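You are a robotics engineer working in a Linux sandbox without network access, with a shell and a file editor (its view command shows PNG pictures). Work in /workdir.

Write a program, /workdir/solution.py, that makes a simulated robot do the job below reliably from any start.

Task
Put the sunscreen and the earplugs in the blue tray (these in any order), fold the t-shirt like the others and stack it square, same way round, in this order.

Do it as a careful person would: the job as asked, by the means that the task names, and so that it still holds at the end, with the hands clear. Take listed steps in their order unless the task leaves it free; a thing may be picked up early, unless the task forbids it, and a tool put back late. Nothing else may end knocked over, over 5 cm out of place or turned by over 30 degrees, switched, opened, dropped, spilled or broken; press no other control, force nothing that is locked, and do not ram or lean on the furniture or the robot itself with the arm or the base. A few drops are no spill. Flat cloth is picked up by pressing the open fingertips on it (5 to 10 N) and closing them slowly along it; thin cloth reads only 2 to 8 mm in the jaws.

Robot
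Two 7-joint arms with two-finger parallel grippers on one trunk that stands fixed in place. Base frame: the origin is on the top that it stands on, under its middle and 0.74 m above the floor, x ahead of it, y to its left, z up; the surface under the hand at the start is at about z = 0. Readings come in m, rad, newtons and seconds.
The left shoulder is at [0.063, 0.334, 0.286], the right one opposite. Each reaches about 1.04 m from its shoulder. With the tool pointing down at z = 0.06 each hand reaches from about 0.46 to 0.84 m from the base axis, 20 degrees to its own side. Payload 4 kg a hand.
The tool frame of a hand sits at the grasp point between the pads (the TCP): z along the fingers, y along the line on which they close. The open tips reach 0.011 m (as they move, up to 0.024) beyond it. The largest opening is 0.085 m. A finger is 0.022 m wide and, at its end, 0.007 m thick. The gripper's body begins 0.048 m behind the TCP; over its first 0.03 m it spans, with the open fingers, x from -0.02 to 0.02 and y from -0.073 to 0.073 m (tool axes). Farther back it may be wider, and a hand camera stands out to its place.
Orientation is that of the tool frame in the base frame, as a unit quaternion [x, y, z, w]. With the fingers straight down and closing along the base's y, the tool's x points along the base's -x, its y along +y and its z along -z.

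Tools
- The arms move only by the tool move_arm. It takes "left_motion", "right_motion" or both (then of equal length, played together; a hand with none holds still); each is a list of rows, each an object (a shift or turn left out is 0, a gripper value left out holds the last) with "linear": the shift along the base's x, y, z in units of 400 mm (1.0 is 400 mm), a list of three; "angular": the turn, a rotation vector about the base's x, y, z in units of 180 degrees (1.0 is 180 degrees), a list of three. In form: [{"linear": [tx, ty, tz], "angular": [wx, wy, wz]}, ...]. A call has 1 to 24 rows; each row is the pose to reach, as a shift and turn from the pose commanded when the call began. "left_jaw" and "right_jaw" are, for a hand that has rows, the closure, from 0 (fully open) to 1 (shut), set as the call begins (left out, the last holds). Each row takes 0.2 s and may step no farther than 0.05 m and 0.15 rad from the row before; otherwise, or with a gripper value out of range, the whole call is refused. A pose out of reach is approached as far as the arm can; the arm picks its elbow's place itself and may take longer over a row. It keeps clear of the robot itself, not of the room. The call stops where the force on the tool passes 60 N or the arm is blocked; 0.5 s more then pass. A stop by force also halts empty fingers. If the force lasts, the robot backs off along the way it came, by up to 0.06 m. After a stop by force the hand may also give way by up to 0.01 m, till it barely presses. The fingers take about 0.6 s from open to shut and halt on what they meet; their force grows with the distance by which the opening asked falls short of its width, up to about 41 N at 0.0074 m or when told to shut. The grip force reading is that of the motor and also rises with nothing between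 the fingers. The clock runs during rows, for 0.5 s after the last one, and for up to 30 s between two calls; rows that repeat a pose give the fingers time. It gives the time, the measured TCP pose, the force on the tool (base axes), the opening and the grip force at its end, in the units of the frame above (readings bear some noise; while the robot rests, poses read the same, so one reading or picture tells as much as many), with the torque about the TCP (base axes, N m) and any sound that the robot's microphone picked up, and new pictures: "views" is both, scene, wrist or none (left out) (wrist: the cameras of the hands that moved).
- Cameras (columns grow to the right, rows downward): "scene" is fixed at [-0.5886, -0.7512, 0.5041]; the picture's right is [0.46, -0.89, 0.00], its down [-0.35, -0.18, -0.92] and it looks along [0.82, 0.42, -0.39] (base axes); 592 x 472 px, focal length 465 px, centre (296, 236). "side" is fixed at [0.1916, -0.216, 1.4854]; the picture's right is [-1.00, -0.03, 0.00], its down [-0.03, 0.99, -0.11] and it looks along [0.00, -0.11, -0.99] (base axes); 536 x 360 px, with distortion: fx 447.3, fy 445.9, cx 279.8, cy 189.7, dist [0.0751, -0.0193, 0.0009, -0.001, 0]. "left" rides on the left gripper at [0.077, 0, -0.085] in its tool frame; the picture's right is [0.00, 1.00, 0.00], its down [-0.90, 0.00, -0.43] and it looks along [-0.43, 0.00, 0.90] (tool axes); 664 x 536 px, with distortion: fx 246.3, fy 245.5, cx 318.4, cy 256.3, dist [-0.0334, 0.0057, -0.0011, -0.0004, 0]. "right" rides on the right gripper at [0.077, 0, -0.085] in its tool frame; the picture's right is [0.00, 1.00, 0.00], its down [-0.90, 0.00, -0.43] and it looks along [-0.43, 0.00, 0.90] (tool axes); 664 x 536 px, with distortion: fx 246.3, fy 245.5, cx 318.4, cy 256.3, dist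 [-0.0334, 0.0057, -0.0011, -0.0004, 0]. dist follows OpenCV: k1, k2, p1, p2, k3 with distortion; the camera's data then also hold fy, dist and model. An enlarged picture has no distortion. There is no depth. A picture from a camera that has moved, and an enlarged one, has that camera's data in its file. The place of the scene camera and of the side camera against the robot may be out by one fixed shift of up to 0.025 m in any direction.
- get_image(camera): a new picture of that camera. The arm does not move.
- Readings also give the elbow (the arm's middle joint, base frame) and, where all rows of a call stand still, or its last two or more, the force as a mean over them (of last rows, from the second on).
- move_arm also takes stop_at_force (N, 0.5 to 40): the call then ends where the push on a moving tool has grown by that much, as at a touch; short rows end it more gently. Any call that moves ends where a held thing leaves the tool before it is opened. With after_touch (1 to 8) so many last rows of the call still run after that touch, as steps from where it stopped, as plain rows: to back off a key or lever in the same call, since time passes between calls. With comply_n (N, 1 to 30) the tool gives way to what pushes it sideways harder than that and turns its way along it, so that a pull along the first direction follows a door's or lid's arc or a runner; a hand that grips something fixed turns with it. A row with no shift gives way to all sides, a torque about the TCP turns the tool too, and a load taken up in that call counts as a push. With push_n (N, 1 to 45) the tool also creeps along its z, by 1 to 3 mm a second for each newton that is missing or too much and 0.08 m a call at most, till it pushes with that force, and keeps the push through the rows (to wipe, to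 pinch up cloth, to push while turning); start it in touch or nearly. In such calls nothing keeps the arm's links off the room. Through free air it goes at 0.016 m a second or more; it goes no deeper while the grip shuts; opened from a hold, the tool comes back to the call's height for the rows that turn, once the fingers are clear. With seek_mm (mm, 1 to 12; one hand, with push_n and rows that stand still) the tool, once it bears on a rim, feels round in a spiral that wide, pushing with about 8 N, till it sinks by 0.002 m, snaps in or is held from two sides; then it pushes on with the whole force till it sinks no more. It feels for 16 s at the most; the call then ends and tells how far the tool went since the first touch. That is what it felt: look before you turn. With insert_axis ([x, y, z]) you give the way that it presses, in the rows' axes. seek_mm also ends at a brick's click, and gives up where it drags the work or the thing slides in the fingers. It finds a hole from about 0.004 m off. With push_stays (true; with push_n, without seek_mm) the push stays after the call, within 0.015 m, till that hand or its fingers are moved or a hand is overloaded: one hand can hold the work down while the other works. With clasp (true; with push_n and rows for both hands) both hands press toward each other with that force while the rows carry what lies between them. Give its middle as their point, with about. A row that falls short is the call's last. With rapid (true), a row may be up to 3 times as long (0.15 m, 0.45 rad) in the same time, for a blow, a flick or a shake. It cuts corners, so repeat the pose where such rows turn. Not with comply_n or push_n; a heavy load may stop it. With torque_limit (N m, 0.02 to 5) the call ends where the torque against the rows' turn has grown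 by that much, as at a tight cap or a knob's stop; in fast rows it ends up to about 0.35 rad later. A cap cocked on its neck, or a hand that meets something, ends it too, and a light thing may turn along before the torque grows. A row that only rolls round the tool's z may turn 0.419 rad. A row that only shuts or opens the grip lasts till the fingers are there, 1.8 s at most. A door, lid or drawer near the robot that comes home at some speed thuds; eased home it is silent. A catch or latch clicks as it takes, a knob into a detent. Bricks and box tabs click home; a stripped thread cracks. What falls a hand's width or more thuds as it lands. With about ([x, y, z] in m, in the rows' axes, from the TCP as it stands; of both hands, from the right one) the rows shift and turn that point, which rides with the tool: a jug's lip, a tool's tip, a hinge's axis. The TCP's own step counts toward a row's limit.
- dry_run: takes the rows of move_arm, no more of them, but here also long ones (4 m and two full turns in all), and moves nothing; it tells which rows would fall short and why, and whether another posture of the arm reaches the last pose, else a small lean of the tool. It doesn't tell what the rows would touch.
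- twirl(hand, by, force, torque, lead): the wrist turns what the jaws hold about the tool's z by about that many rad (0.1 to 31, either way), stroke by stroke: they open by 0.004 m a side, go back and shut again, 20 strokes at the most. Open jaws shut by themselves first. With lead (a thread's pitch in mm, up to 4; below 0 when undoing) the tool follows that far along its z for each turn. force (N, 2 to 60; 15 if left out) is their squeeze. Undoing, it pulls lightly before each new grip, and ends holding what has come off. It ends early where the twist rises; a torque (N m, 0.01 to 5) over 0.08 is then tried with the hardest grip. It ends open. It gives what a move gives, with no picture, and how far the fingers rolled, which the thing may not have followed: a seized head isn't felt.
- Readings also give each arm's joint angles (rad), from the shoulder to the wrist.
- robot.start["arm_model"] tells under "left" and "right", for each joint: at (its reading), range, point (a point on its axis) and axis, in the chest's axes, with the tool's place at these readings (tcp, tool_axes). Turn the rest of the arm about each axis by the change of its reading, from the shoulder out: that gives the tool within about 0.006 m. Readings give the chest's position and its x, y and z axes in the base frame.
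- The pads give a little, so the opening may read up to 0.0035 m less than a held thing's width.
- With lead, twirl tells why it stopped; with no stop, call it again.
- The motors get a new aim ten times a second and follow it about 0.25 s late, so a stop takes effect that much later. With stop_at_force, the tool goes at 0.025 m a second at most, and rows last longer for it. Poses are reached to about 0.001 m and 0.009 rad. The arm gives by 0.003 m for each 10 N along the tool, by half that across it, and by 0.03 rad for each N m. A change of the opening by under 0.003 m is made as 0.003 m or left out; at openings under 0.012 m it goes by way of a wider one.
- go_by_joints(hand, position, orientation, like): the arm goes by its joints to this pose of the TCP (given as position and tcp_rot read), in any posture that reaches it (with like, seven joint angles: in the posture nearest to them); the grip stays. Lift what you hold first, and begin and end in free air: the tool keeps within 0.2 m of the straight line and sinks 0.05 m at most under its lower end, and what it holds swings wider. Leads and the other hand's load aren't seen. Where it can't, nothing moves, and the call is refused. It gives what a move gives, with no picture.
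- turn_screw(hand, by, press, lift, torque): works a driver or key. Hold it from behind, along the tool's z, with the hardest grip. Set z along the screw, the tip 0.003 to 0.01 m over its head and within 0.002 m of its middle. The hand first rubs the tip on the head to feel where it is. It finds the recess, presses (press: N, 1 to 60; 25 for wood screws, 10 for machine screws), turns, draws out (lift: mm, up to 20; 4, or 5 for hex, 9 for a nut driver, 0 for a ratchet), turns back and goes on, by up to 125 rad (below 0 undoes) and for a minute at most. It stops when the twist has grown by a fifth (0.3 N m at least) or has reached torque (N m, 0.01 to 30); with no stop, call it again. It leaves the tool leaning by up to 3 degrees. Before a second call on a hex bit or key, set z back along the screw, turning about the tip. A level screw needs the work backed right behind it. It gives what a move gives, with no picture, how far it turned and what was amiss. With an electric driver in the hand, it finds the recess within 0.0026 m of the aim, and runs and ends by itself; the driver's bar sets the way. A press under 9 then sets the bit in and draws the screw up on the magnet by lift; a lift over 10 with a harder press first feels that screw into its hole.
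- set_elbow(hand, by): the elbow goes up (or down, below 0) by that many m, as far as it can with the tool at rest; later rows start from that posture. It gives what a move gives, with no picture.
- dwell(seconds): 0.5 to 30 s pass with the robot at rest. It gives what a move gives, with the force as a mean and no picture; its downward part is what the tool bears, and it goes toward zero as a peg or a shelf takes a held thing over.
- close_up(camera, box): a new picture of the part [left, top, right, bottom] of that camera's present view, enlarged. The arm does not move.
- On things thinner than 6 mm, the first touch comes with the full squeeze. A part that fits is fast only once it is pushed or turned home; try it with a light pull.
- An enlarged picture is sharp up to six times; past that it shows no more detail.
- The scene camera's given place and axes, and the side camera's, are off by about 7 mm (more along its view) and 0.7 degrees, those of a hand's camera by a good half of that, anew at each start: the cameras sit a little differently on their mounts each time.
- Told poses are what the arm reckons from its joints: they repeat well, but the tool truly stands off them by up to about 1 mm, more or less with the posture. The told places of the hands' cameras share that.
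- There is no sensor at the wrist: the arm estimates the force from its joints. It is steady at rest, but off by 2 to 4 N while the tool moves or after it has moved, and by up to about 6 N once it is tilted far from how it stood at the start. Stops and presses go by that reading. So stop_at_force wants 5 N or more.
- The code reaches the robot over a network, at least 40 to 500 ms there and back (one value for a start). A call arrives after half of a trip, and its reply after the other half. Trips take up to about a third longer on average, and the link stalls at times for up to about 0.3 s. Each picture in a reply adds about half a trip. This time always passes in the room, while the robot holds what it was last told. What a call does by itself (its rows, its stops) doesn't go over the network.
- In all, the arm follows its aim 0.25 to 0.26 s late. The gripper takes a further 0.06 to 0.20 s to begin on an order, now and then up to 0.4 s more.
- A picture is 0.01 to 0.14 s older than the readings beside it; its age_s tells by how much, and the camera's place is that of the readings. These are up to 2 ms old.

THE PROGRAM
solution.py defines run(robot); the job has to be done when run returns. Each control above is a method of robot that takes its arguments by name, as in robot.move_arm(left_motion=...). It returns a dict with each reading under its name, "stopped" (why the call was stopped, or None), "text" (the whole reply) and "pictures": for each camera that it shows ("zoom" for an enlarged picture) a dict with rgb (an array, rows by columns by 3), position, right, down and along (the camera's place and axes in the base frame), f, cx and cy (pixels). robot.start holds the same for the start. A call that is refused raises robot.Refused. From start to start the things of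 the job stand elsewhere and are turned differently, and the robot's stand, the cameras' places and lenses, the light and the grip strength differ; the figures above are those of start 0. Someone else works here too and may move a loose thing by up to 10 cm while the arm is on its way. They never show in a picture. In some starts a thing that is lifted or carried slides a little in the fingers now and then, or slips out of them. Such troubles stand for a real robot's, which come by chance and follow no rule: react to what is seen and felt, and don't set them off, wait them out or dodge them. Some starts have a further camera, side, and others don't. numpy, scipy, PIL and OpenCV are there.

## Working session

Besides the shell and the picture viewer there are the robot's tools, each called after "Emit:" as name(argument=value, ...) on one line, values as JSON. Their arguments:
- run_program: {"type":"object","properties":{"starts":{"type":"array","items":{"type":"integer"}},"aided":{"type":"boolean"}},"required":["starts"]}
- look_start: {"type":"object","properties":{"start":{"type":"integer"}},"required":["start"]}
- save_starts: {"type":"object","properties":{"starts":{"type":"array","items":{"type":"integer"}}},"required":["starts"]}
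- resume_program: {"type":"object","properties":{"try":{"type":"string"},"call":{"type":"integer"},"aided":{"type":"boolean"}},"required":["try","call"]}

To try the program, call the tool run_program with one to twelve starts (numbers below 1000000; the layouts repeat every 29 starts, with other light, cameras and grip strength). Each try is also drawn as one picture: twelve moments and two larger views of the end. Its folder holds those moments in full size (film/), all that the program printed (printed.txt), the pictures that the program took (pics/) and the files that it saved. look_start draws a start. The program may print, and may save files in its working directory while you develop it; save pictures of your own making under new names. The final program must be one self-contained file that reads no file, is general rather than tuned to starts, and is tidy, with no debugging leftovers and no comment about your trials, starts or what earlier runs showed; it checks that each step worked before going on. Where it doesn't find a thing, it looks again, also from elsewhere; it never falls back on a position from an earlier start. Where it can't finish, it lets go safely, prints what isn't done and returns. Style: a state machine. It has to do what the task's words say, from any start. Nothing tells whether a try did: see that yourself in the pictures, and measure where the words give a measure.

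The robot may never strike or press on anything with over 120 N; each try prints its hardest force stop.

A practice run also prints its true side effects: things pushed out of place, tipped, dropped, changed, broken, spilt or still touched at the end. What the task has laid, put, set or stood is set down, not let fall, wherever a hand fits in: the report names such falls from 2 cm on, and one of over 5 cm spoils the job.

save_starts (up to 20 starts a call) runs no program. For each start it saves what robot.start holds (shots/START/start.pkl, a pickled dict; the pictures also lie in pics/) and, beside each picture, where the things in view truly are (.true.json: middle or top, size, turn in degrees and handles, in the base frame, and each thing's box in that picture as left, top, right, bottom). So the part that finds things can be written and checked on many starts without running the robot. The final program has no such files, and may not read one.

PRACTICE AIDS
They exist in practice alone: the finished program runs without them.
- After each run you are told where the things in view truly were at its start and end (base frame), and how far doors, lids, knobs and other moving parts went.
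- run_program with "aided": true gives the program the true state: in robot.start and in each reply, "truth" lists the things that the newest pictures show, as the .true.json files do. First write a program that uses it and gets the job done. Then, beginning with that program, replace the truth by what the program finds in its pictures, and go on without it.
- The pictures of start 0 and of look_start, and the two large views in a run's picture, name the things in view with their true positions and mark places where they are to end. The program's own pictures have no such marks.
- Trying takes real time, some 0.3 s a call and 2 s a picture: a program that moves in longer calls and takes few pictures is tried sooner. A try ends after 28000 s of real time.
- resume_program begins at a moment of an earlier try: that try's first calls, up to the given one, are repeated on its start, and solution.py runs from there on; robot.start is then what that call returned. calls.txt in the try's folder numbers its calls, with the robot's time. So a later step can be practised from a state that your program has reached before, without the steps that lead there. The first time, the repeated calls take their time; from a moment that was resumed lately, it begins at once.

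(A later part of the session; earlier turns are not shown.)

```bash
cd /workdir; python3 -c "
import json,glob,pickle
for i in range(29):
    d={}
    for f in glob.glob(f'shots/{i}/pics/*.true.json'):
        j=json.load(open(f))
        for t in (j if isinstance(j,list) else j.get('things',j)):
            d[t['name']]=t
    s=pickle.load(open(f'shots/{i}/start.pkl','rb'))
    print(i, s['left_position'],s['right_position'], s['pictures']['scene']['position'], s['pictures']['side']['position'] if 'side' in s['pictures'] else None)
    for k,t in d.items(): print('   ',{a:b for a,b in t.items() if a!='box'})
" | cut -c1-260
```

```text
0 [0.3727, -0.0507, 0.2735] [0.4373, -0.4687, 0.2823] [-0.5886 -0.7512  0.5041] [ 0.1916 -0.216   1.4854]
    {'name': 'sunscreen', 'centre': [0.085, -0.174, 0.056], 'size': [0.042, 0.042, 0.112], 'yaw': 50.0, 'tilt': 0, 'foot_top_z': [0.0, 0.112]}
    {'name': 'blue tray', 'centre': [0.44, -0.73, 0.02], 'size': [0.17, 0.22, 0.04], 'yaw': 90.0, 'tilt': 0, 'foot_top_z': [0.0, 0.04]}
    {'name': 'earplugs', 'centre': [0.081, -0.612, 0.023], 'size': [0.051, 0.051, 0.046], 'yaw': 139.0, 'tilt': 0, 'foot_top_z': [0.0, 0.046]}
    {'name': 'orange t-shirt', 'centre': [0.414, -0.278, 0.011], 'corners': [[0.301, 0.089, 0.009], [0.337, -0.611, 0.002], [0.64, -0.563, 0.002], [0.625, -0.079, 0.026]], 'top_z': 0.04, 'own_corners': [[0.64, -0.563, 0.002], [0.62, -0.086, 0.001], [0.301, 0.0
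    {'name': 'folded orange t-shirt', 'centre': [0.365, 0.308, 0.029], 'size': [0.286, 0.372, 0.02], 'yaw': 92.0, 'tilt': 0, 'foot_top_z': [0.02, 0.039]}
1 [0.5393, 0.0667, 0.3501] [0.4683, -0.2765, 0.3491] [ 0.8962 -0.6782  0.3133] [ 0.0435 -0.2013  1.0731]
    {'name': 'sunscreen', 'centre': [0.103, 0.07, 0.056], 'size': [0.042, 0.042, 0.112], 'yaw': 37.0, 'tilt': 0, 'foot_top_z': [0.0, 0.112]}
    {'name': 'blue tray', 'centre': [0.44, -0.33, 0.02], 'size': [0.17, 0.22, 0.04], 'yaw': 90.0, 'tilt': 0, 'foot_top_z': [0.0, 0.04]}
    {'name': 'earplugs', 'centre': [0.172, -0.163, 0.023], 'size': [0.051, 0.051, 0.046], 'yaw': 22.0, 'tilt': 0, 'foot_top_z': [0.0, 0.046]}
    {'name': 'orange t-shirt', 'centre': [0.417, 0.148, 0.011], 'corners': [[0.287, 0.51, 0.009], [0.356, -0.187, 0.002], [0.656, -0.126, 0.002], [0.618, 0.357, 0.026]], 'top_z': 0.04, 'own_corners': [[0.656, -0.126, 0.002], [0.614, 0.35, 0.002], [0.287, 0.51,
2 [0.373, -0.0514, 0.2469] [0.4327, -0.5584, 0.3223] [0.7625 0.4743 0.481 ] [ 0.3965 -0.0715  1.4337]
    {'name': 'sunscreen', 'centre': [0.059, -0.099, 0.056], 'size': [0.042, 0.042, 0.112], 'yaw': 32.0, 'tilt': 0, 'foot_top_z': [0.0, 0.112]}
    {'name': 'blue tray', 'centre': [0.44, -0.43, 0.02], 'size': [0.17, 0.22, 0.04], 'yaw': 90.0, 'tilt': 0, 'foot_top_z': [0.0, 0.04]}
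    {'name': 'earplugs', 'centre': [0.181, -0.278, 0.023], 'size': [0.051, 0.051, 0.046], 'yaw': 151.0, 'tilt': 0, 'foot_top_z': [0.0, 0.046]}
    {'name': 'orange t-shirt', 'centre': [0.433, 0.035, 0.011], 'corners': [[0.315, 0.401, 0.009], [0.363, -0.298, 0.002], [0.665, -0.246, 0.002], [0.641, 0.238, 0.026]], 'top_z': 0.04, 'own_corners': [[0.665, -0.246, 0.002], [0.637, 0.231, 0.001], [0.315, 0.4
    {'name': 'padlock', 'centre': [0.08, -0.17, 0.008], 'size': [0.04, 0.062, 0.015], 'yaw': -93.0, 'tilt': 0, 'foot_top_z': [0.0, 0.015]}
3 [0.4409, 0.128, 0.3209] [0.4683, -0.2759, 0.2648] [ 0.9913 -0.4788  0.408 ] [-0.0064 -0.3975  1.065 ]
    {'name': 'sunscreen', 'centre': [0.163, 0.118, 0.056], 'size': [0.042, 0.042, 0.112], 'yaw': -116.0, 'tilt': 0, 'foot_top_z': [0.0, 0.112]}
    {'name': 'blue tray', 'centre': [0.44, -0.33, 0.02], 'size': [0.17, 0.22, 0.04], 'yaw': 90.0, 'tilt': 0, 'foot_top_z': [0.0, 0.04]}
    {'name': 'earplugs', 'centre': [0.014, 0.165, 0.023], 'size': [0.051, 0.051, 0.046], 'yaw': 28.0, 'tilt': 0, 'foot_top_z': [0.0, 0.046]}
    {'name': 'orange t-shirt', 'centre': [0.417, 0.148, 0.011], 'corners': [[0.287, 0.51, 0.009], [0.356, -0.187, 0.002], [0.656, -0.126, 0.002], [0.618, 0.357, 0.026]], 'top_z': 0.04, 'own_corners': [[0.656, -0.126, 0.002], [0.614, 0.35, 0.002], [0.287, 0.51,
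4 [0.4534, 0.0752, 0.3504] [0.5349, -0.4145, 0.2416] [0.9169 0.4382 0.3302] [0.3665 1.1267 0.389 ]
    {'name': 'sunscreen', 'centre': [0.103, 0.094, 0.056], 'size': [0.042, 0.042, 0.112], 'yaw': -121.0, 'tilt': 0, 'foot_top_z': [0.0, 0.112]}
    {'name': 'blue tray', 'centre': [0.44, -0.33, 0.02], 'size': [0.17, 0.22, 0.04], 'yaw': 90.0, 'tilt': 0, 'foot_top_z': [0.0, 0.04]}
    {'name': 'earplugs', 'centre': [0.151, -0.189, 0.023], 'size': [0.051, 0.051, 0.046], 'yaw': 70.0, 'tilt': 0, 'foot_top_z': [0.0, 0.046]}
    {'name': 'orange t-shirt', 'centre': [0.433, 0.133, 0.011], 'corners': [[0.355, -0.198, 0.002], [0.658, -0.153, 0.002], [0.645, 0.331, 0.026], [0.322, 0.501, 0.009]], 'top_z': 0.04, 'own_corners': [[0.658, -0.153, 0.002], [0.641, 0.324, 0.001], [0.322, 0.5
5 [0.5368, 0.0875, 0.276] [0.4637, -0.4224, 0.2705] [0.7467 0.561  0.4812] [-0.2239  0.6756  0.4829]
    {'name': 'sunscreen', 'centre': [0.047, 0.128, 0.056], 'size': [0.042, 0.042, 0.112], 'yaw': 22.0, 'tilt': 0, 'foot_top_z': [0.0, 0.112]}
    {'name': 'blue tray', 'centre': [0.44, -0.33, 0.02], 'size': [0.17, 0.22, 0.04], 'yaw': 90.0, 'tilt': 0, 'foot_top_z': [0.0, 0.04]}
    {'name': 'earplugs', 'centre': [0.224, -0.259, 0.023], 'size': [0.051, 0.051, 0.046], 'yaw': -135.0, 'tilt': 0, 'foot_top_z': [0.0, 0.046]}
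    {'name': 'orange t-shirt', 'centre': [0.42, 0.127, 0.011], 'corners': [[0.28, 0.485, 0.009], [0.368, -0.21, 0.002], [0.667, -0.14, 0.002], [0.615, 0.341, 0.026]], 'top_z': 0.04, 'own_corners': [[0.667, -0.14, 0.002], [0.611, 0.334, 0.001], [0.28, 0.485, 0.
6 [0.4512, 0.0868, 0.2913] [0.4441, -0.3834, 0.2538] [0.8345 0.5179 0.5737] [ 0.0282 -0.2472  1.4913]
    {'name': 'sunscreen', 'centre': [0.088, 0.222, 0.056], 'size': [0.042, 0.042, 0.112], 'yaw': -18.0, 'tilt': 0, 'foot_top_z': [0.0, 0.112]}
    {'name': 'blue tray', 'centre': [0.44, -0.43, 0.02], 'size': [0.17, 0.22, 0.04], 'yaw': 90.0, 'tilt': 0, 'foot_top_z': [0.0, 0.04]}
    {'name': 'earplugs', 'centre': [0.112, -0.066, 0.023], 'size': [0.051, 0.051, 0.046], 'yaw': 114.0, 'tilt': 0, 'foot_top_z': [0.0, 0.046]}
    {'name': 'orange t-shirt', 'centre': [0.441, 0.028, 0.011], 'corners': [[0.321, 0.394, 0.009], [0.371, -0.305, 0.002], [0.672, -0.252, 0.002], [0.648, 0.232, 0.026]], 'top_z': 0.04, 'own_corners': [[0.672, -0.252, 0.002], [0.643, 0.225, 0.001], [0.321, 0.3
7 [0.3755, -0.0243, 0.2416] [0.0646, -0.8024, 0.2916] [-0.549  -0.8337  0.4765] [ 0.3497 -0.3586  1.1419]
    {'name': 'sunscreen', 'centre': [0.125, -0.085, 0.056], 'size': [0.042, 0.042, 0.112], 'yaw': 172.0, 'tilt': 0, 'foot_top_z': [0.0, 0.112]}
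    {'name': 'blue tray', 'top': [0.44, -0.68, 0.004], 'size': [0.16, 0.21], 'yaw': 90.0}
    {'name': 'earplugs', 'centre': [0.07, -0.534, 0.023], 'size': [0.051, 0.051, 0.046], 'yaw': 156.0, 'tilt': 0, 'foot_top_z': [0.0, 0.046]}
    {'name': 'orange t-shirt', 'centre': [0.417, -0.202, 0.011], 'corners': [[0.288, 0.16, 0.009], [0.355, -0.538, 0.002], [0.656, -0.477, 0.002], [0.618, 0.006, 0.026]], 'top_z': 0.04, 'own_corners': [[0.656, -0.477, 0.002], [0.614, -0.001, 0.002], [0.288, 0.
    {'name': 'folded orange t-shirt', 'centre': [0.377, 0.365, 0.029], 'size': [0.286, 0.372, 0.02], 'yaw': 100.0, 'tilt': 0, 'foot_top_z': [0.02, 0.039]}
8 [0.5432, -0.0014, 0.3269] [0.4011, -0.5785, 0.3187] [-0.6564 -0.1987  0.3788] [-0.0109 -0.3497  1.0775]
    {'name': 'sunscreen', 'centre': [0.04, -0.235, 0.056], 'size': [0.042, 0.042, 0.112], 'yaw': -150.0, 'tilt': 0, 'foot_top_z': [0.0, 0.112]}
    {'name': 'blue tray', 'centre': [0.39, -0.68, 0.02], 'size': [0.17, 0.22, 0.04], 'yaw': 90.0, 'tilt': 0, 'foot_top_z': [0.0, 0.04]}
    {'name': 'earplugs', 'centre': [0.057, -0.75, 0.023], 'size': [0.051, 0.051, 0.046], 'yaw': -5.0, 'tilt': 0, 'foot_top_z': [0.0, 0.046]}
    {'name': 'orange t-shirt', 'centre': [0.367, -0.202, 0.011], 'corners': [[0.237, 0.16, 0.009], [0.306, -0.537, 0.002], [0.606, -0.476, 0.002], [0.568, 0.007, 0.026]], 'top_z': 0.04, 'own_corners': [[0.606, -0.476, 0.002], [0.564, 0.0, 0.002], [0.237, 0.16,
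9 [0.3734, -0.0449, 0.2594] [0.4745, -0.5113, 0.3279] [-0.6815 -0.172   0.5167] [-0.066  -0.5515  1.1102]
    {'name': 'sunscreen', 'centre': [0.12, -0.036, 0.056], 'size': [0.042, 0.042, 0.112], 'yaw': 177.0, 'tilt': 0, 'foot_top_z': [0.0, 0.112]}
    {'name': 'blue tray', 'centre': [0.44, -0.73, 0.02], 'size': [0.17, 0.22, 0.04], 'yaw': 90.0, 'tilt': 0, 'foot_top_z': [0.0, 0.04]}
    {'name': 'earplugs', 'centre': [0.13, -0.666, 0.023], 'size': [0.051, 0.051, 0.046], 'yaw': -28.0, 'tilt': 0, 'foot_top_z': [0.0, 0.046]}
    {'name': 'orange t-shirt', 'centre': [0.413, -0.283, 0.011], 'corners': [[0.284, 0.079, 0.009], [0.351, -0.618, 0.002], [0.652, -0.558, 0.002], [0.614, -0.075, 0.026]], 'top_z': 0.04, 'own_corners': [[0.652, -0.558, 0.002], [0.61, -0.082, 0.001], [0.284, 0
    {'name': 'folded orange t-shirt', 'centre': [0.371, 0.324, 0.029], 'size': [0.286, 0.372, 0.02], 'yaw': 94.0, 'tilt': 0, 'foot_top_z': [0.02, 0.039]}
10 [0.4408, 0.1333, 0.3129] [0.4522, -0.302, 0.2692] [ 0.4154 -0.9879  0.3336] [-0.0421 -0.0128  1.1056]
    {'name': 'sunscreen', 'centre': [0.027, 0.188, 0.056], 'size': [0.042, 0.042, 0.112], 'yaw': 127.0, 'tilt': 0, 'foot_top_z': [0.0, 0.112]}
    {'name': 'blue tray', 'centre': [0.44, -0.33, 0.02], 'size': [0.17, 0.22, 0.04], 'yaw': 90.0, 'tilt': 0, 'foot_top_z': [0.0, 0.04]}
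    {'name': 'earplugs', 'centre': [0.173, -0.218, 0.023], 'size': [0.051, 0.051, 0.046], 'yaw': 42.0, 'tilt': 0, 'foot_top_z': [0.0, 0.046]}
    {'name': 'orange t-shirt', 'centre': [0.396, 0.137, 0.011], 'corners': [[0.281, 0.504, 0.009], [0.322, -0.195, 0.002], [0.625, -0.146, 0.002], [0.606, 0.338, 0.026]], 'top_z': 0.04, 'own_corners': [[0.625, -0.146, 0.002], [0.601, 0.331, 0.001], [0.281, 0.5
11 [0.3756, -0.0211, 0.2487] [0.0649, -0.8016, 0.257] [0.9958 0.1183 0.4013] [ 0.5543 -0.2946  1.0621]
    {'name': 'sunscreen', 'centre': [0.17, -0.387, 0.056], 'size': [0.042, 0.042, 0.112], 'yaw': 78.0, 'tilt': 0, 'foot_top_z': [0.0, 0.112]}
    {'name': 'blue tray', 'top': [0.44, -0.73, 0.004], 'size': [0.16, 0.21], 'yaw': 90.0}
    {'name': 'earplugs', 'centre': [0.107, -0.592, 0.023], 'size': [0.051, 0.051, 0.046], 'yaw': -154.0, 'tilt': 0, 'foot_top_z': [0.0, 0.046]}
    {'name': 'orange t-shirt', 'centre': [0.417, -0.252, 0.011], 'corners': [[0.287, 0.11, 0.009], [0.356, -0.587, 0.002], [0.656, -0.526, 0.002], [0.618, -0.043, 0.026]], 'top_z': 0.04, 'own_corners': [[0.656, -0.526, 0.002], [0.614, -0.05, 0.002], [0.287, 0.
    {'name': 'padlock', 'centre': [0.08, -0.47, 0.008], 'size': [0.04, 0.062, 0.015], 'yaw': -93.0, 'tilt': 0, 'foot_top_z': [0.0, 0.015]}
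    {'name': 'folded orange t-shirt', 'centre': [0.442, 0.334, 0.01], 'size': [0.286, 0.372, 0.02], 'yaw': 93.0, 'tilt': 0, 'foot_top_z': [0.0, 0.02]}
12 [0.4514, 0.0877, 0.2708] [0.4458, -0.3624, 0.2949] [ 0.7374 -0.8283  0.3246] [ 0.097  -0.086   1.1134]
    {'name': 'sunscreen', 'centre': [0.144, 0.023, 0.056], 'size': [0.042, 0.042, 0.112], 'yaw': -60.0, 'tilt': 0, 'foot_top_z': [0.0, 0.112]}
    {'name': 'blue tray', 'centre': [0.44, -0.33, 0.02], 'size': [0.17, 0.22, 0.04], 'yaw': 90.0, 'tilt': 0, 'foot_top_z': [0.0, 0.04]}
    {'name': 'earplugs', 'centre': [0.044, -0.189, 0.023], 'size': [0.051, 0.051, 0.046], 'yaw': 64.0, 'tilt': 0, 'foot_top_z': [0.0, 0.046]}
    {'name': 'orange t-shirt', 'centre': [0.407, 0.13, 0.011], 'corners': [[0.286, 0.496, 0.009], [0.337, -0.203, 0.002], [0.639, -0.15, 0.002], [0.613, 0.334, 0.026]], 'top_z': 0.04, 'own_corners': [[0.639, -0.15, 0.002], [0.609, 0.327, 0.001], [0.286, 0.496,
13 [0.4535, 0.0766, 0.3459] [0.5156, -0.436, 0.2409] [0.9321 0.4039 0.3171] [0.3493 0.7772 0.3314]
    {'name': 'sunscreen', 'centre': [0.097, 0.027, 0.056], 'size': [0.042, 0.042, 0.112], 'yaw': 166.0, 'tilt': 0, 'foot_top_z': [0.0, 0.112]}
    {'name': 'blue tray', 'centre': [0.44, -0.33, 0.02], 'size': [0.17, 0.22, 0.04], 'yaw': 90.0, 'tilt': 0, 'foot_top_z': [0.0, 0.04]}
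    {'name': 'earplugs', 'centre': [0.071, -0.159, 0.023], 'size': [0.051, 0.051, 0.046], 'yaw': -175.0, 'tilt': 0, 'foot_top_z': [0.0, 0.046]}
    {'name': 'orange t-shirt', 'centre': [0.433, 0.145, 0.011], 'corners': [[0.31, 0.51, 0.009], [0.366, -0.189, 0.002], [0.667, -0.133, 0.002], [0.638, 0.35, 0.026]], 'top_z': 0.04, 'own_corners': [[0.667, -0.133, 0.002], [0.634, 0.343, 0.001], [0.31, 0.51, 0
14 [0.4403, 0.133, 0.2801] [0.3699, -0.2736, 0.3364] [-0.0734 -0.9557  0.4929] [-0.3172  0.7324  0.3448]
    {'name': 'sunscreen', 'centre': [0.022, 0.198, 0.056], 'size': [0.042, 0.042, 0.112], 'yaw': 144.0, 'tilt': 0, 'foot_top_z': [0.0, 0.112]}
    {'name': 'blue tray', 'centre': [0.44, -0.33, 0.02], 'size': [0.17, 0.22, 0.04], 'yaw': 90.0, 'tilt': 0, 'foot_top_z': [0.0, 0.04]}
    {'name': 'earplugs', 'centre': [0.014, -0.175, 0.023], 'size': [0.051, 0.051, 0.046], 'yaw': -158.0, 'tilt': 0, 'foot_top_z': [0.0, 0.046]}
    {'name': 'orange t-shirt', 'centre': [0.426, 0.123, 0.011], 'corners': [[0.348, -0.209, 0.002], [0.651, -0.163, 0.002], [0.639, 0.321, 0.026], [0.316, 0.491, 0.009]], 'top_z': 0.04, 'own_corners': [[0.651, -0.163, 0.002], [0.634, 0.314, 0.001], [0.316, 0.4
15 [0.3752, 0.0346, 0.2718] [0.4548, -0.2974, 0.342] [0.9938 0.3028 0.3611] [0.3473 0.1136 1.0726]
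    {'name': 'sunscreen', 'centre': [0.043, 0.127, 0.056], 'size': [0.042, 0.042, 0.112], 'yaw': 85.0, 'tilt': 0, 'foot_top_z': [0.0, 0.112]}
    {'name': 'blue tray', 'centre': [0.44, -0.33, 0.02], 'size': [0.17, 0.22, 0.04], 'yaw': 90.0, 'tilt': 0, 'foot_top_z': [0.0, 0.04]}
    {'name': 'earplugs', 'centre': [0.048, -0.188, 0.023], 'size': [0.051, 0.051, 0.046], 'yaw': 159.0, 'tilt': 0, 'foot_top_z': [0.0, 0.046]}
    {'name': 'orange t-shirt', 'centre': [0.4, 0.122, 0.011], 'corners': [[0.282, 0.488, 0.009], [0.329, -0.211, 0.002], [0.631, -0.159, 0.002], [0.608, 0.325, 0.026]], 'top_z': 0.04, 'own_corners': [[0.631, -0.159, 0.002], [0.604, 0.318, 0.001], [0.282, 0.488
    {'name': 'padlock', 'centre': [0.08, -0.07, 0.008], 'size': [0.04, 0.062, 0.015], 'yaw': -93.0, 'tilt': 0, 'foot_top_z': [0.0, 0.015]}
16 [0.5433, -0.0174, 0.2934] [0.0625, -0.6765, 0.3155] [0.9835 0.1449 0.413 ] [ 0.5194 -0.3853  1.0826]
    {'name': 'sunscreen', 'centre': [0.126, -0.22, 0.056], 'size': [0.042, 0.042, 0.112], 'yaw': -130.0, 'tilt': 0, 'foot_top_z': [0.0, 0.112]}
    {'name': 'blue tray', 'top': [0.44, -0.73, 0.004], 'size': [0.16, 0.21], 'yaw': 90.0}
    {'name': 'earplugs', 'centre': [0.128, -0.658, 0.023], 'size': [0.051, 0.051, 0.046], 'yaw': 103.0, 'tilt': 0, 'foot_top_z': [0.0, 0.046]}
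    {'name': 'orange t-shirt', 'centre': [0.412, -0.274, 0.011], 'corners': [[0.293, 0.092, 0.009], [0.34, -0.607, 0.002], [0.642, -0.556, 0.002], [0.619, -0.072, 0.026]], 'top_z': 0.04, 'own_corners': [[0.642, -0.556, 0.002], [0.615, -0.079, 0.002], [0.293, 0
    {'name': 'padlock', 'centre': [0.08, -0.47, 0.008], 'size': [0.04, 0.062, 0.015], 'yaw': -93.0, 'tilt': 0, 'foot_top_z': [0.0, 0.015]}
    {'name': 'folded orange t-shirt', 'centre': [0.357, 0.296, 0.029], 'size': [0.286, 0.372, 0.02], 'yaw': 93.0, 'tilt': 0, 'foot_top_z': [0.02, 0.039]}
17 [0.3711, -0.0589, 0.2525] [0.0643, -0.801, 0.2841] [-0.6859 -0.1715  0.4864] [ 0.3257 -0.364   1.1671]
    {'name': 'sunscreen', 'centre': [0.064, -0.125, 0.056], 'size': [0.042, 0.042, 0.112], 'yaw': -117.0, 'tilt': 0, 'foot_top_z': [0.0, 0.112]}
    {'name': 'blue tray', 'top': [0.44, -0.73, 0.004], 'size': [0.16, 0.21], 'yaw': 90.0}
    {'name': 'earplugs', 'centre': [0.107, -0.612, 0.023], 'size': [0.051, 0.051, 0.046], 'yaw': -123.0, 'tilt': 0, 'foot_top_z': [0.0, 0.046]}
    {'name': 'orange t-shirt', 'centre': [0.407, -0.26, 0.011], 'corners': [[0.294, 0.107, 0.009], [0.331, -0.593, 0.002], [0.634, -0.545, 0.002], [0.618, -0.061, 0.026]], 'top_z': 0.04, 'own_corners': [[0.634, -0.545, 0.002], [0.614, -0.068, 0.001], [0.294, 0
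    {'name': 'padlock', 'centre': [0.08, -0.47, 0.008], 'size': [0.04, 0.062, 0.015], 'yaw': -93.0, 'tilt': 0, 'foot_top_z': [0.0, 0.015]}
    {'name': 'folded orange t-shirt', 'centre': [0.449, 0.322, 0.029], 'size': [0.286, 0.372, 0.02], 'yaw': 87.0, 'tilt': 0, 'foot_top_z': [0.02, 0.039]}
18 [0.4264, 0.1737, 0.2782] [0.4723, -0.2695, 0.3321] [0.2395 0.7642 0.4238] [ 0.0405 -0.1982  1.0799]
    {'name': 'sunscreen', 'centre': [0.153, 0.155, 0.056], 'size': [0.042, 0.042, 0.112], 'yaw': 80.0, 'tilt': 0, 'foot_top_z': [0.0, 0.112]}
    {'name': 'blue tray', 'centre': [0.44, -0.33, 0.02], 'size': [0.17, 0.22, 0.04], 'yaw': 90.0, 'tilt': 0, 'foot_top_z': [0.0, 0.04]}
    {'name': 'earplugs', 'centre': [0.081, 0.061, 0.023], 'size': [0.051, 0.051, 0.046], 'yaw': -14.0, 'tilt': 0, 'foot_top_z': [0.0, 0.046]}
    {'name': 'orange t-shirt', 'centre': [0.404, 0.13, 0.011], 'corners': [[0.282, 0.495, 0.009], [0.337, -0.204, 0.002], [0.638, -0.149, 0.002], [0.61, 0.335, 0.026]], 'top_z': 0.04, 'own_corners': [[0.638, -0.149, 0.002], [0.606, 0.328, 0.001], [0.282, 0.495
19 [0.3725, -0.0531, 0.3352] [0.4173, -0.5236, 0.3077] [0.7762 0.5189 0.4   ] [-0.0042 -0.0776  1.4738]
    {'name': 'sunscreen', 'centre': [0.114, 0.041, 0.056], 'size': [0.042, 0.042, 0.112], 'yaw': 114.0, 'tilt': 0, 'foot_top_z': [0.0, 0.112]}
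    {'name': 'blue tray', 'centre': [0.44, -0.43, 0.02], 'size': [0.17, 0.22, 0.04], 'yaw': 90.0, 'tilt': 0, 'foot_top_z': [0.0, 0.04]}
    {'name': 'earplugs', 'centre': [-0.006, -0.23, 0.023], 'size': [0.051, 0.051, 0.046], 'yaw': -112.0, 'tilt': 0, 'foot_top_z': [0.0, 0.046]}
    {'name': 'orange t-shirt', 'centre': [0.413, 0.034, 0.011], 'corners': [[0.286, 0.397, 0.009], [0.349, -0.3, 0.002], [0.65, -0.242, 0.002], [0.616, 0.241, 0.026]], 'top_z': 0.04, 'own_corners': [[0.65, -0.242, 0.002], [0.612, 0.234, 0.001], [0.286, 0.397, 
20 [0.5369, 0.0839, 0.3007] [0.5075, -0.3498, 0.2656] [-0.2945  0.7093  0.3867] [0.1889 0.1591 1.0928]
    {'name': 'sunscreen', 'centre': [0.04, 0.106, 0.056], 'size': [0.042, 0.042, 0.112], 'yaw': 115.0, 'tilt': 0, 'foot_top_z': [0.0, 0.112]}
    {'name': 'blue tray', 'centre': [0.44, -0.33, 0.02], 'size': [0.17, 0.22, 0.04], 'yaw': 90.0, 'tilt': 0, 'foot_top_z': [0.0, 0.04]}
    {'name': 'earplugs', 'centre': [0.01, -0.218, 0.023], 'size': [0.051, 0.051, 0.046], 'yaw': -114.0, 'tilt': 0, 'foot_top_z': [0.0, 0.046]}
    {'name': 'orange t-shirt', 'centre': [0.415, 0.121, 0.011], 'corners': [[0.272, 0.478, 0.009], [0.366, -0.217, 0.002], [0.664, -0.144, 0.002], [0.608, 0.337, 0.026]], 'top_z': 0.04, 'own_corners': [[0.664, -0.144, 0.002], [0.604, 0.329, 0.001], [0.272, 0.4
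21 [0.4393, 0.1345, 0.3383] [0.5085, -0.3794, 0.2598] [-0.4119  0.9209  0.6468] [0.0051 0.1508 1.0538]
    {'name': 'sunscreen', 'centre': [0.046, 0.141, 0.056], 'size': [0.042, 0.042, 0.112], 'yaw': -161.0, 'tilt': 0, 'foot_top_z': [0.0, 0.112]}
    {'name': 'blue tray', 'centre': [0.44, -0.33, 0.02], 'size': [0.17, 0.22, 0.04], 'yaw': 90.0, 'tilt': 0, 'foot_top_z': [0.0, 0.04]}
    {'name': 'earplugs', 'centre': [0.191, -0.084, 0.023], 'size': [0.051, 0.051, 0.046], 'yaw': 29.0, 'tilt': 0, 'foot_top_z': [0.0, 0.046]}
    {'name': 'orange t-shirt', 'centre': [0.43, 0.137, 0.011], 'corners': [[0.315, 0.504, 0.009], [0.357, -0.195, 0.002], [0.659, -0.146, 0.002], [0.64, 0.339, 0.026]], 'top_z': 0.04, 'own_corners': [[0.659, -0.146, 0.002], [0.635, 0.331, 0.001], [0.315, 0.504
22 [0.5417, 0.0432, 0.2949] [0.4292, -0.3344, 0.2733] [0.8849 0.4374 0.4717] [ 0.1113 -0.2714  1.0782]
    {'name': 'sunscreen', 'centre': [0.168, 0.048, 0.056], 'size': [0.042, 0.042, 0.112], 'yaw': 58.0, 'tilt': 0, 'foot_top_z': [0.0, 0.112]}
    {'name': 'blue tray', 'centre': [0.44, -0.33, 0.02], 'size': [0.17, 0.22, 0.04], 'yaw': 90.0, 'tilt': 0, 'foot_top_z': [0.0, 0.04]}
    {'name': 'earplugs', 'centre': [0.092, -0.216, 0.023], 'size': [0.051, 0.051, 0.046], 'yaw': 7.0, 'tilt': 0, 'foot_top_z': [0.0, 0.046]}
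    {'name': 'orange t-shirt', 'centre': [0.384, 0.135, 0.011], 'corners': [[0.248, 0.494, 0.009], [0.329, -0.202, 0.002], [0.628, -0.135, 0.002], [0.581, 0.347, 0.026]], 'top_z': 0.04, 'own_corners': [[0.628, -0.135, 0.002], [0.577, 0.34, 0.001], [0.248, 0.49
23 [0.5395, 0.0653, 0.3371] [0.4504, -0.3047, 0.2765] [-0.3769  0.7069  0.3642] [-0.066  -0.2056  1.1099]
    {'name': 'sunscreen', 'centre': [0.008, 0.213, 0.056], 'size': [0.042, 0.042, 0.112], 'yaw': 94.0, 'tilt': 0, 'foot_top_z': [0.0, 0.112]}
    {'name': 'blue tray', 'centre': [0.44, -0.33, 0.02], 'size': [0.17, 0.22, 0.04], 'yaw': 90.0, 'tilt': 0, 'foot_top_z': [0.0, 0.04]}
    {'name': 'earplugs', 'centre': [0.233, -0.234, 0.023], 'size': [0.051, 0.051, 0.046], 'yaw': 128.0, 'tilt': 0, 'foot_top_z': [0.0, 0.046]}
    {'name': 'orange t-shirt', 'centre': [0.434, 0.14, 0.011], 'corners': [[0.32, 0.507, 0.009], [0.359, -0.192, 0.002], [0.662, -0.144, 0.002], [0.645, 0.34, 0.026]], 'top_z': 0.04, 'own_corners': [[0.662, -0.144, 0.002], [0.64, 0.333, 0.001], [0.32, 0.507, 0
24 [0.458, 0.0399, 0.2555] [0.4022, -0.366, 0.2962] [0.3391 1.1212 0.5338] [-0.0599 -0.1665  1.0731]
    {'name': 'sunscreen', 'centre': [0.132, 0.031, 0.056], 'size': [0.042, 0.042, 0.112], 'yaw': -141.0, 'tilt': 0, 'foot_top_z': [0.0, 0.112]}
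    {'name': 'blue tray', 'centre': [0.44, -0.33, 0.02], 'size': [0.17, 0.22, 0.04], 'yaw': 90.0, 'tilt': 0, 'foot_top_z': [0.0, 0.04]}
    {'name': 'earplugs', 'centre': [0.065, -0.187, 0.023], 'size': [0.051, 0.051, 0.046], 'yaw': 146.0, 'tilt': 0, 'foot_top_z': [0.0, 0.046]}
    {'name': 'orange t-shirt', 'centre': [0.39, 0.13, 0.011], 'corners': [[0.264, 0.493, 0.009], [0.325, -0.205, 0.002], [0.626, -0.146, 0.002], [0.593, 0.337, 0.026]], 'top_z': 0.04, 'own_corners': [[0.626, -0.146, 0.002], [0.589, 0.33, 0.001], [0.264, 0.493,
25 [0.372, -0.057, 0.281] [0.401, -0.5144, 0.2913] [ 1.0379 -0.8591  0.4158] [ 0.0645 -0.5363  1.0916]
    {'name': 'sunscreen', 'centre': [0.072, -0.633, 0.056], 'size': [0.042, 0.042, 0.112], 'yaw': -28.0, 'tilt': 0, 'foot_top_z': [0.0, 0.112]}
    {'name': 'blue tray', 'centre': [0.39, -0.78, 0.02], 'size': [0.17, 0.22, 0.04], 'yaw': 90.0, 'tilt': 0, 'foot_top_z': [0.0, 0.04]}
    {'name': 'earplugs', 'centre': [0.072, -0.723, 0.023], 'size': [0.051, 0.051, 0.046], 'yaw': 24.0, 'tilt': 0, 'foot_top_z': [0.0, 0.046]}
    {'name': 'orange t-shirt', 'centre': [0.375, -0.318, 0.011], 'corners': [[0.246, 0.044, 0.009], [0.313, -0.653, 0.002], [0.613, -0.593, 0.002], [0.577, -0.11, 0.026]], 'top_z': 0.04, 'own_corners': [[0.613, -0.593, 0.002], [0.573, -0.117, 0.001], [0.246, 0
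    {'name': 'folded orange t-shirt', 'centre': [0.343, 0.242, 0.01], 'size': [0.286, 0.372, 0.02], 'yaw': 92.0, 'tilt': 0, 'foot_top_z': [0.0, 0.02]}
26 [0.3755, -0.0231, 0.2591] [0.3614, -0.5294, 0.3319] [ 1.1434 -0.3374  0.4264] [ 0.0151 -0.2955  1.0884]
    {'name': 'sunscreen', 'centre': [0.118, -0.224, 0.056], 'size': [0.042, 0.042, 0.112], 'yaw': -114.0, 'tilt': 0, 'foot_top_z': [0.0, 0.112]}
    {'name': 'blue tray', 'centre': [0.44, -0.68, 0.02], 'size': [0.17, 0.22, 0.04], 'yaw': 90.0, 'tilt': 0, 'foot_top_z': [0.0, 0.04]}
    {'name': 'earplugs', 'centre': [0.074, -0.638, 0.023], 'size': [0.051, 0.051, 0.046], 'yaw': -88.0, 'tilt': 0, 'foot_top_z': [0.0, 0.046]}
    {'name': 'orange t-shirt', 'centre': [0.417, -0.229, 0.011], 'corners': [[0.29, 0.134, 0.009], [0.353, -0.563, 0.002], [0.654, -0.505, 0.002], [0.62, -0.022, 0.026]], 'top_z': 0.04, 'own_corners': [[0.654, -0.505, 0.002], [0.616, -0.029, 0.001], [0.29, 0.1
    {'name': 'padlock', 'centre': [0.08, -0.42, 0.008], 'size': [0.04, 0.062, 0.015], 'yaw': -93.0, 'tilt': 0, 'foot_top_z': [0.0, 0.015]}
27 [0.5391, 0.0656, 0.2836] [0.4558, -0.2973, 0.2416] [0.2368 1.1476 0.3629] [0.4198 0.0084 1.0588]
    {'name': 'sunscreen', 'centre': [0.138, 0.008, 0.056], 'size': [0.042, 0.042, 0.112], 'yaw': -165.0, 'tilt': 0, 'foot_top_z': [0.0, 0.112]}
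    {'name': 'blue tray', 'centre': [0.44, -0.33, 0.02], 'size': [0.17, 0.22, 0.04], 'yaw': 90.0, 'tilt': 0, 'foot_top_z': [0.0, 0.04]}
    {'name': 'earplugs', 'centre': [0.127, -0.202, 0.023], 'size': [0.051, 0.051, 0.046], 'yaw': 132.0, 'tilt': 0, 'foot_top_z': [0.0, 0.046]}
    {'name': 'orange t-shirt', 'centre': [0.406, 0.122, 0.011], 'corners': [[0.269, 0.481, 0.009], [0.351, -0.215, 0.002], [0.65, -0.147, 0.002], [0.603, 0.335, 0.026]], 'top_z': 0.04, 'own_corners': [[0.65, -0.147, 0.002], [0.599, 0.327, 0.001], [0.269, 0.481
28 [0.4515, 0.0856, 0.316] [0.4446, -0.3128, 0.2517] [ 0.3447 -0.9377  0.5057] [-0.038  -0.3341  1.4006]
    {'name': 'sunscreen', 'centre': [0.161, 0.175, 0.056], 'size': [0.042, 0.042, 0.112], 'yaw': 118.0, 'tilt': 0, 'foot_top_z': [0.0, 0.112]}
    {'name': 'blue tray', 'centre': [0.44, -0.33, 0.02], 'size': [0.17, 0.22, 0.04], 'yaw': 90.0, 'tilt': 0, 'foot_top_z': [0.0, 0.04]}
    {'name': 'earplugs', 'centre': [0.108, -0.205, 0.023], 'size': [0.051, 0.051, 0.046], 'yaw': -32.0, 'tilt': 0, 'foot_top_z': [0.0, 0.046]}
    {'name': 'orange t-shirt', 'centre': [0.395, 0.132, 0.011], 'corners': [[0.316, -0.2, 0.002], [0.619, -0.155, 0.002], [0.608, 0.329, 0.026], [0.286, 0.5, 0.009]], 'top_z': 0.04, 'own_corners': [[0.619, -0.155, 0.002], [0.604, 0.322, 0.001], [0.286, 0.5, 0.
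```

```bash
cd /workdir; mkdir -p dev; cat > dev/mont.py <<'E'
import pickle,sys,cv2,numpy as np
def mont(ims,cols,w=None):
    if w: ims=[cv2.resize(i,(w,int(i.shape[0]*w/i.shape[1])),interpolation=cv2.INTER_AREA) for i in ims]
    H=max(i.shape[0] for i in ims);W=max(i.shape[1] for i in ims)
    rows=(len(ims)+cols-1)//cols
    o=np.zeros((rows*H,cols*W,3),np.uint8)
    for k,i in enumerate(ims):
        o[k//cols*H:k//cols*H+i.shape[0],k%cols*W:k%cols*W+i.shape[1]]=i
    return o
if __name__=='__main__':
  for cam in ['side','scene','left','right']:
    ims=[]
    for i in range(29):
        s=pickle.load(open(f'shots/{i}/start.pkl','rb'))
        p=s.get('pictures',s)
        if cam in p:
            im=p[cam]['rgb'][:,:,::-1].copy(); cv2.putText(im,str(i),(5,30),0,1,(0,255,0),2); ims.append(im)
    cv2.imwrite(f'dev/m_{cam}_a.png',mont(ims[:15],4,480))
    cv2.imwrite(f'dev/m_{cam}_b.png',mont(ims[15:],4,480))
E
python3 dev/mont.py; python3 -c "
import pickle
s=pickle.load(open('shots/0/start.pkl','rb'))
print(s.keys())"; cat shots/1/pics/000_side.true.json
```

```text
dict_keys(['stopped', 'text', 't', 'left_position', 'left_tcp_rot', 'left_contact_force', 'left_moment', 'left_opening', 'left_gripper_force', 'left_joint angles', 'left_elbow', 'right_position', 'right_tcp_rot', 'right_contact_force', 'right_moment', 'right_opening', 'right_gripper_force', 'right_joint angles', 'right_elbow', 'chest position', 'chest axes', 'pictures', 'arm_model'])
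{"time_s": 0.0, "things": [{"name": "sunscreen", "centre": [0.103, 0.07, 0.056], "size": [0.042, 0.042, 0.112], "yaw": 37.0, "tilt": 0, "foot_top_z": [0.0, 0.112], "box": [203, 211, 225, 235]}, {"name": "blue tray", "top": [0.44, -0.33, 0.004], "size": [0.16, 0.21], "yaw": 90.0}, {"name": "earplugs", "centre": [0.172, -0.163, 0.023], "size": [0.051, 0.051, 0.046], "yaw": 22.0, "tilt": 0, "foot_top_z": [0.0, 0.046], "box": [294, 255, 315, 278]}, {"name": "orange t-shirt", "centre": [0.417, 0.148, 0.011], "corners": [[0.287, 0.51, 0.009], [0.356, -0.187, 0.002], [0.656, -0.126, 0.002], [0.618, 0.357, 0.026]], "top_z": 0.04, "own_corners": [[0.656, -0.126, 0.002], [0.614, 0.35, 0.002], [0.287, 0.51, 0.009], [0.347, -0.178, 0.001]], "lies_open": 0.66, "neck": [0.218, 0.174, 0.002], "box": [149, 29, 412, 222]}, {"name": "blue tray", "centre": [0.44, -0.33, 0.02], "size": [0.17, 0.22, 0.04], "yaw": 90.0, "tilt": 0, "foot_top_z": [0.0, 0.04], "box": [372, 179, 484, 289]}]}
```

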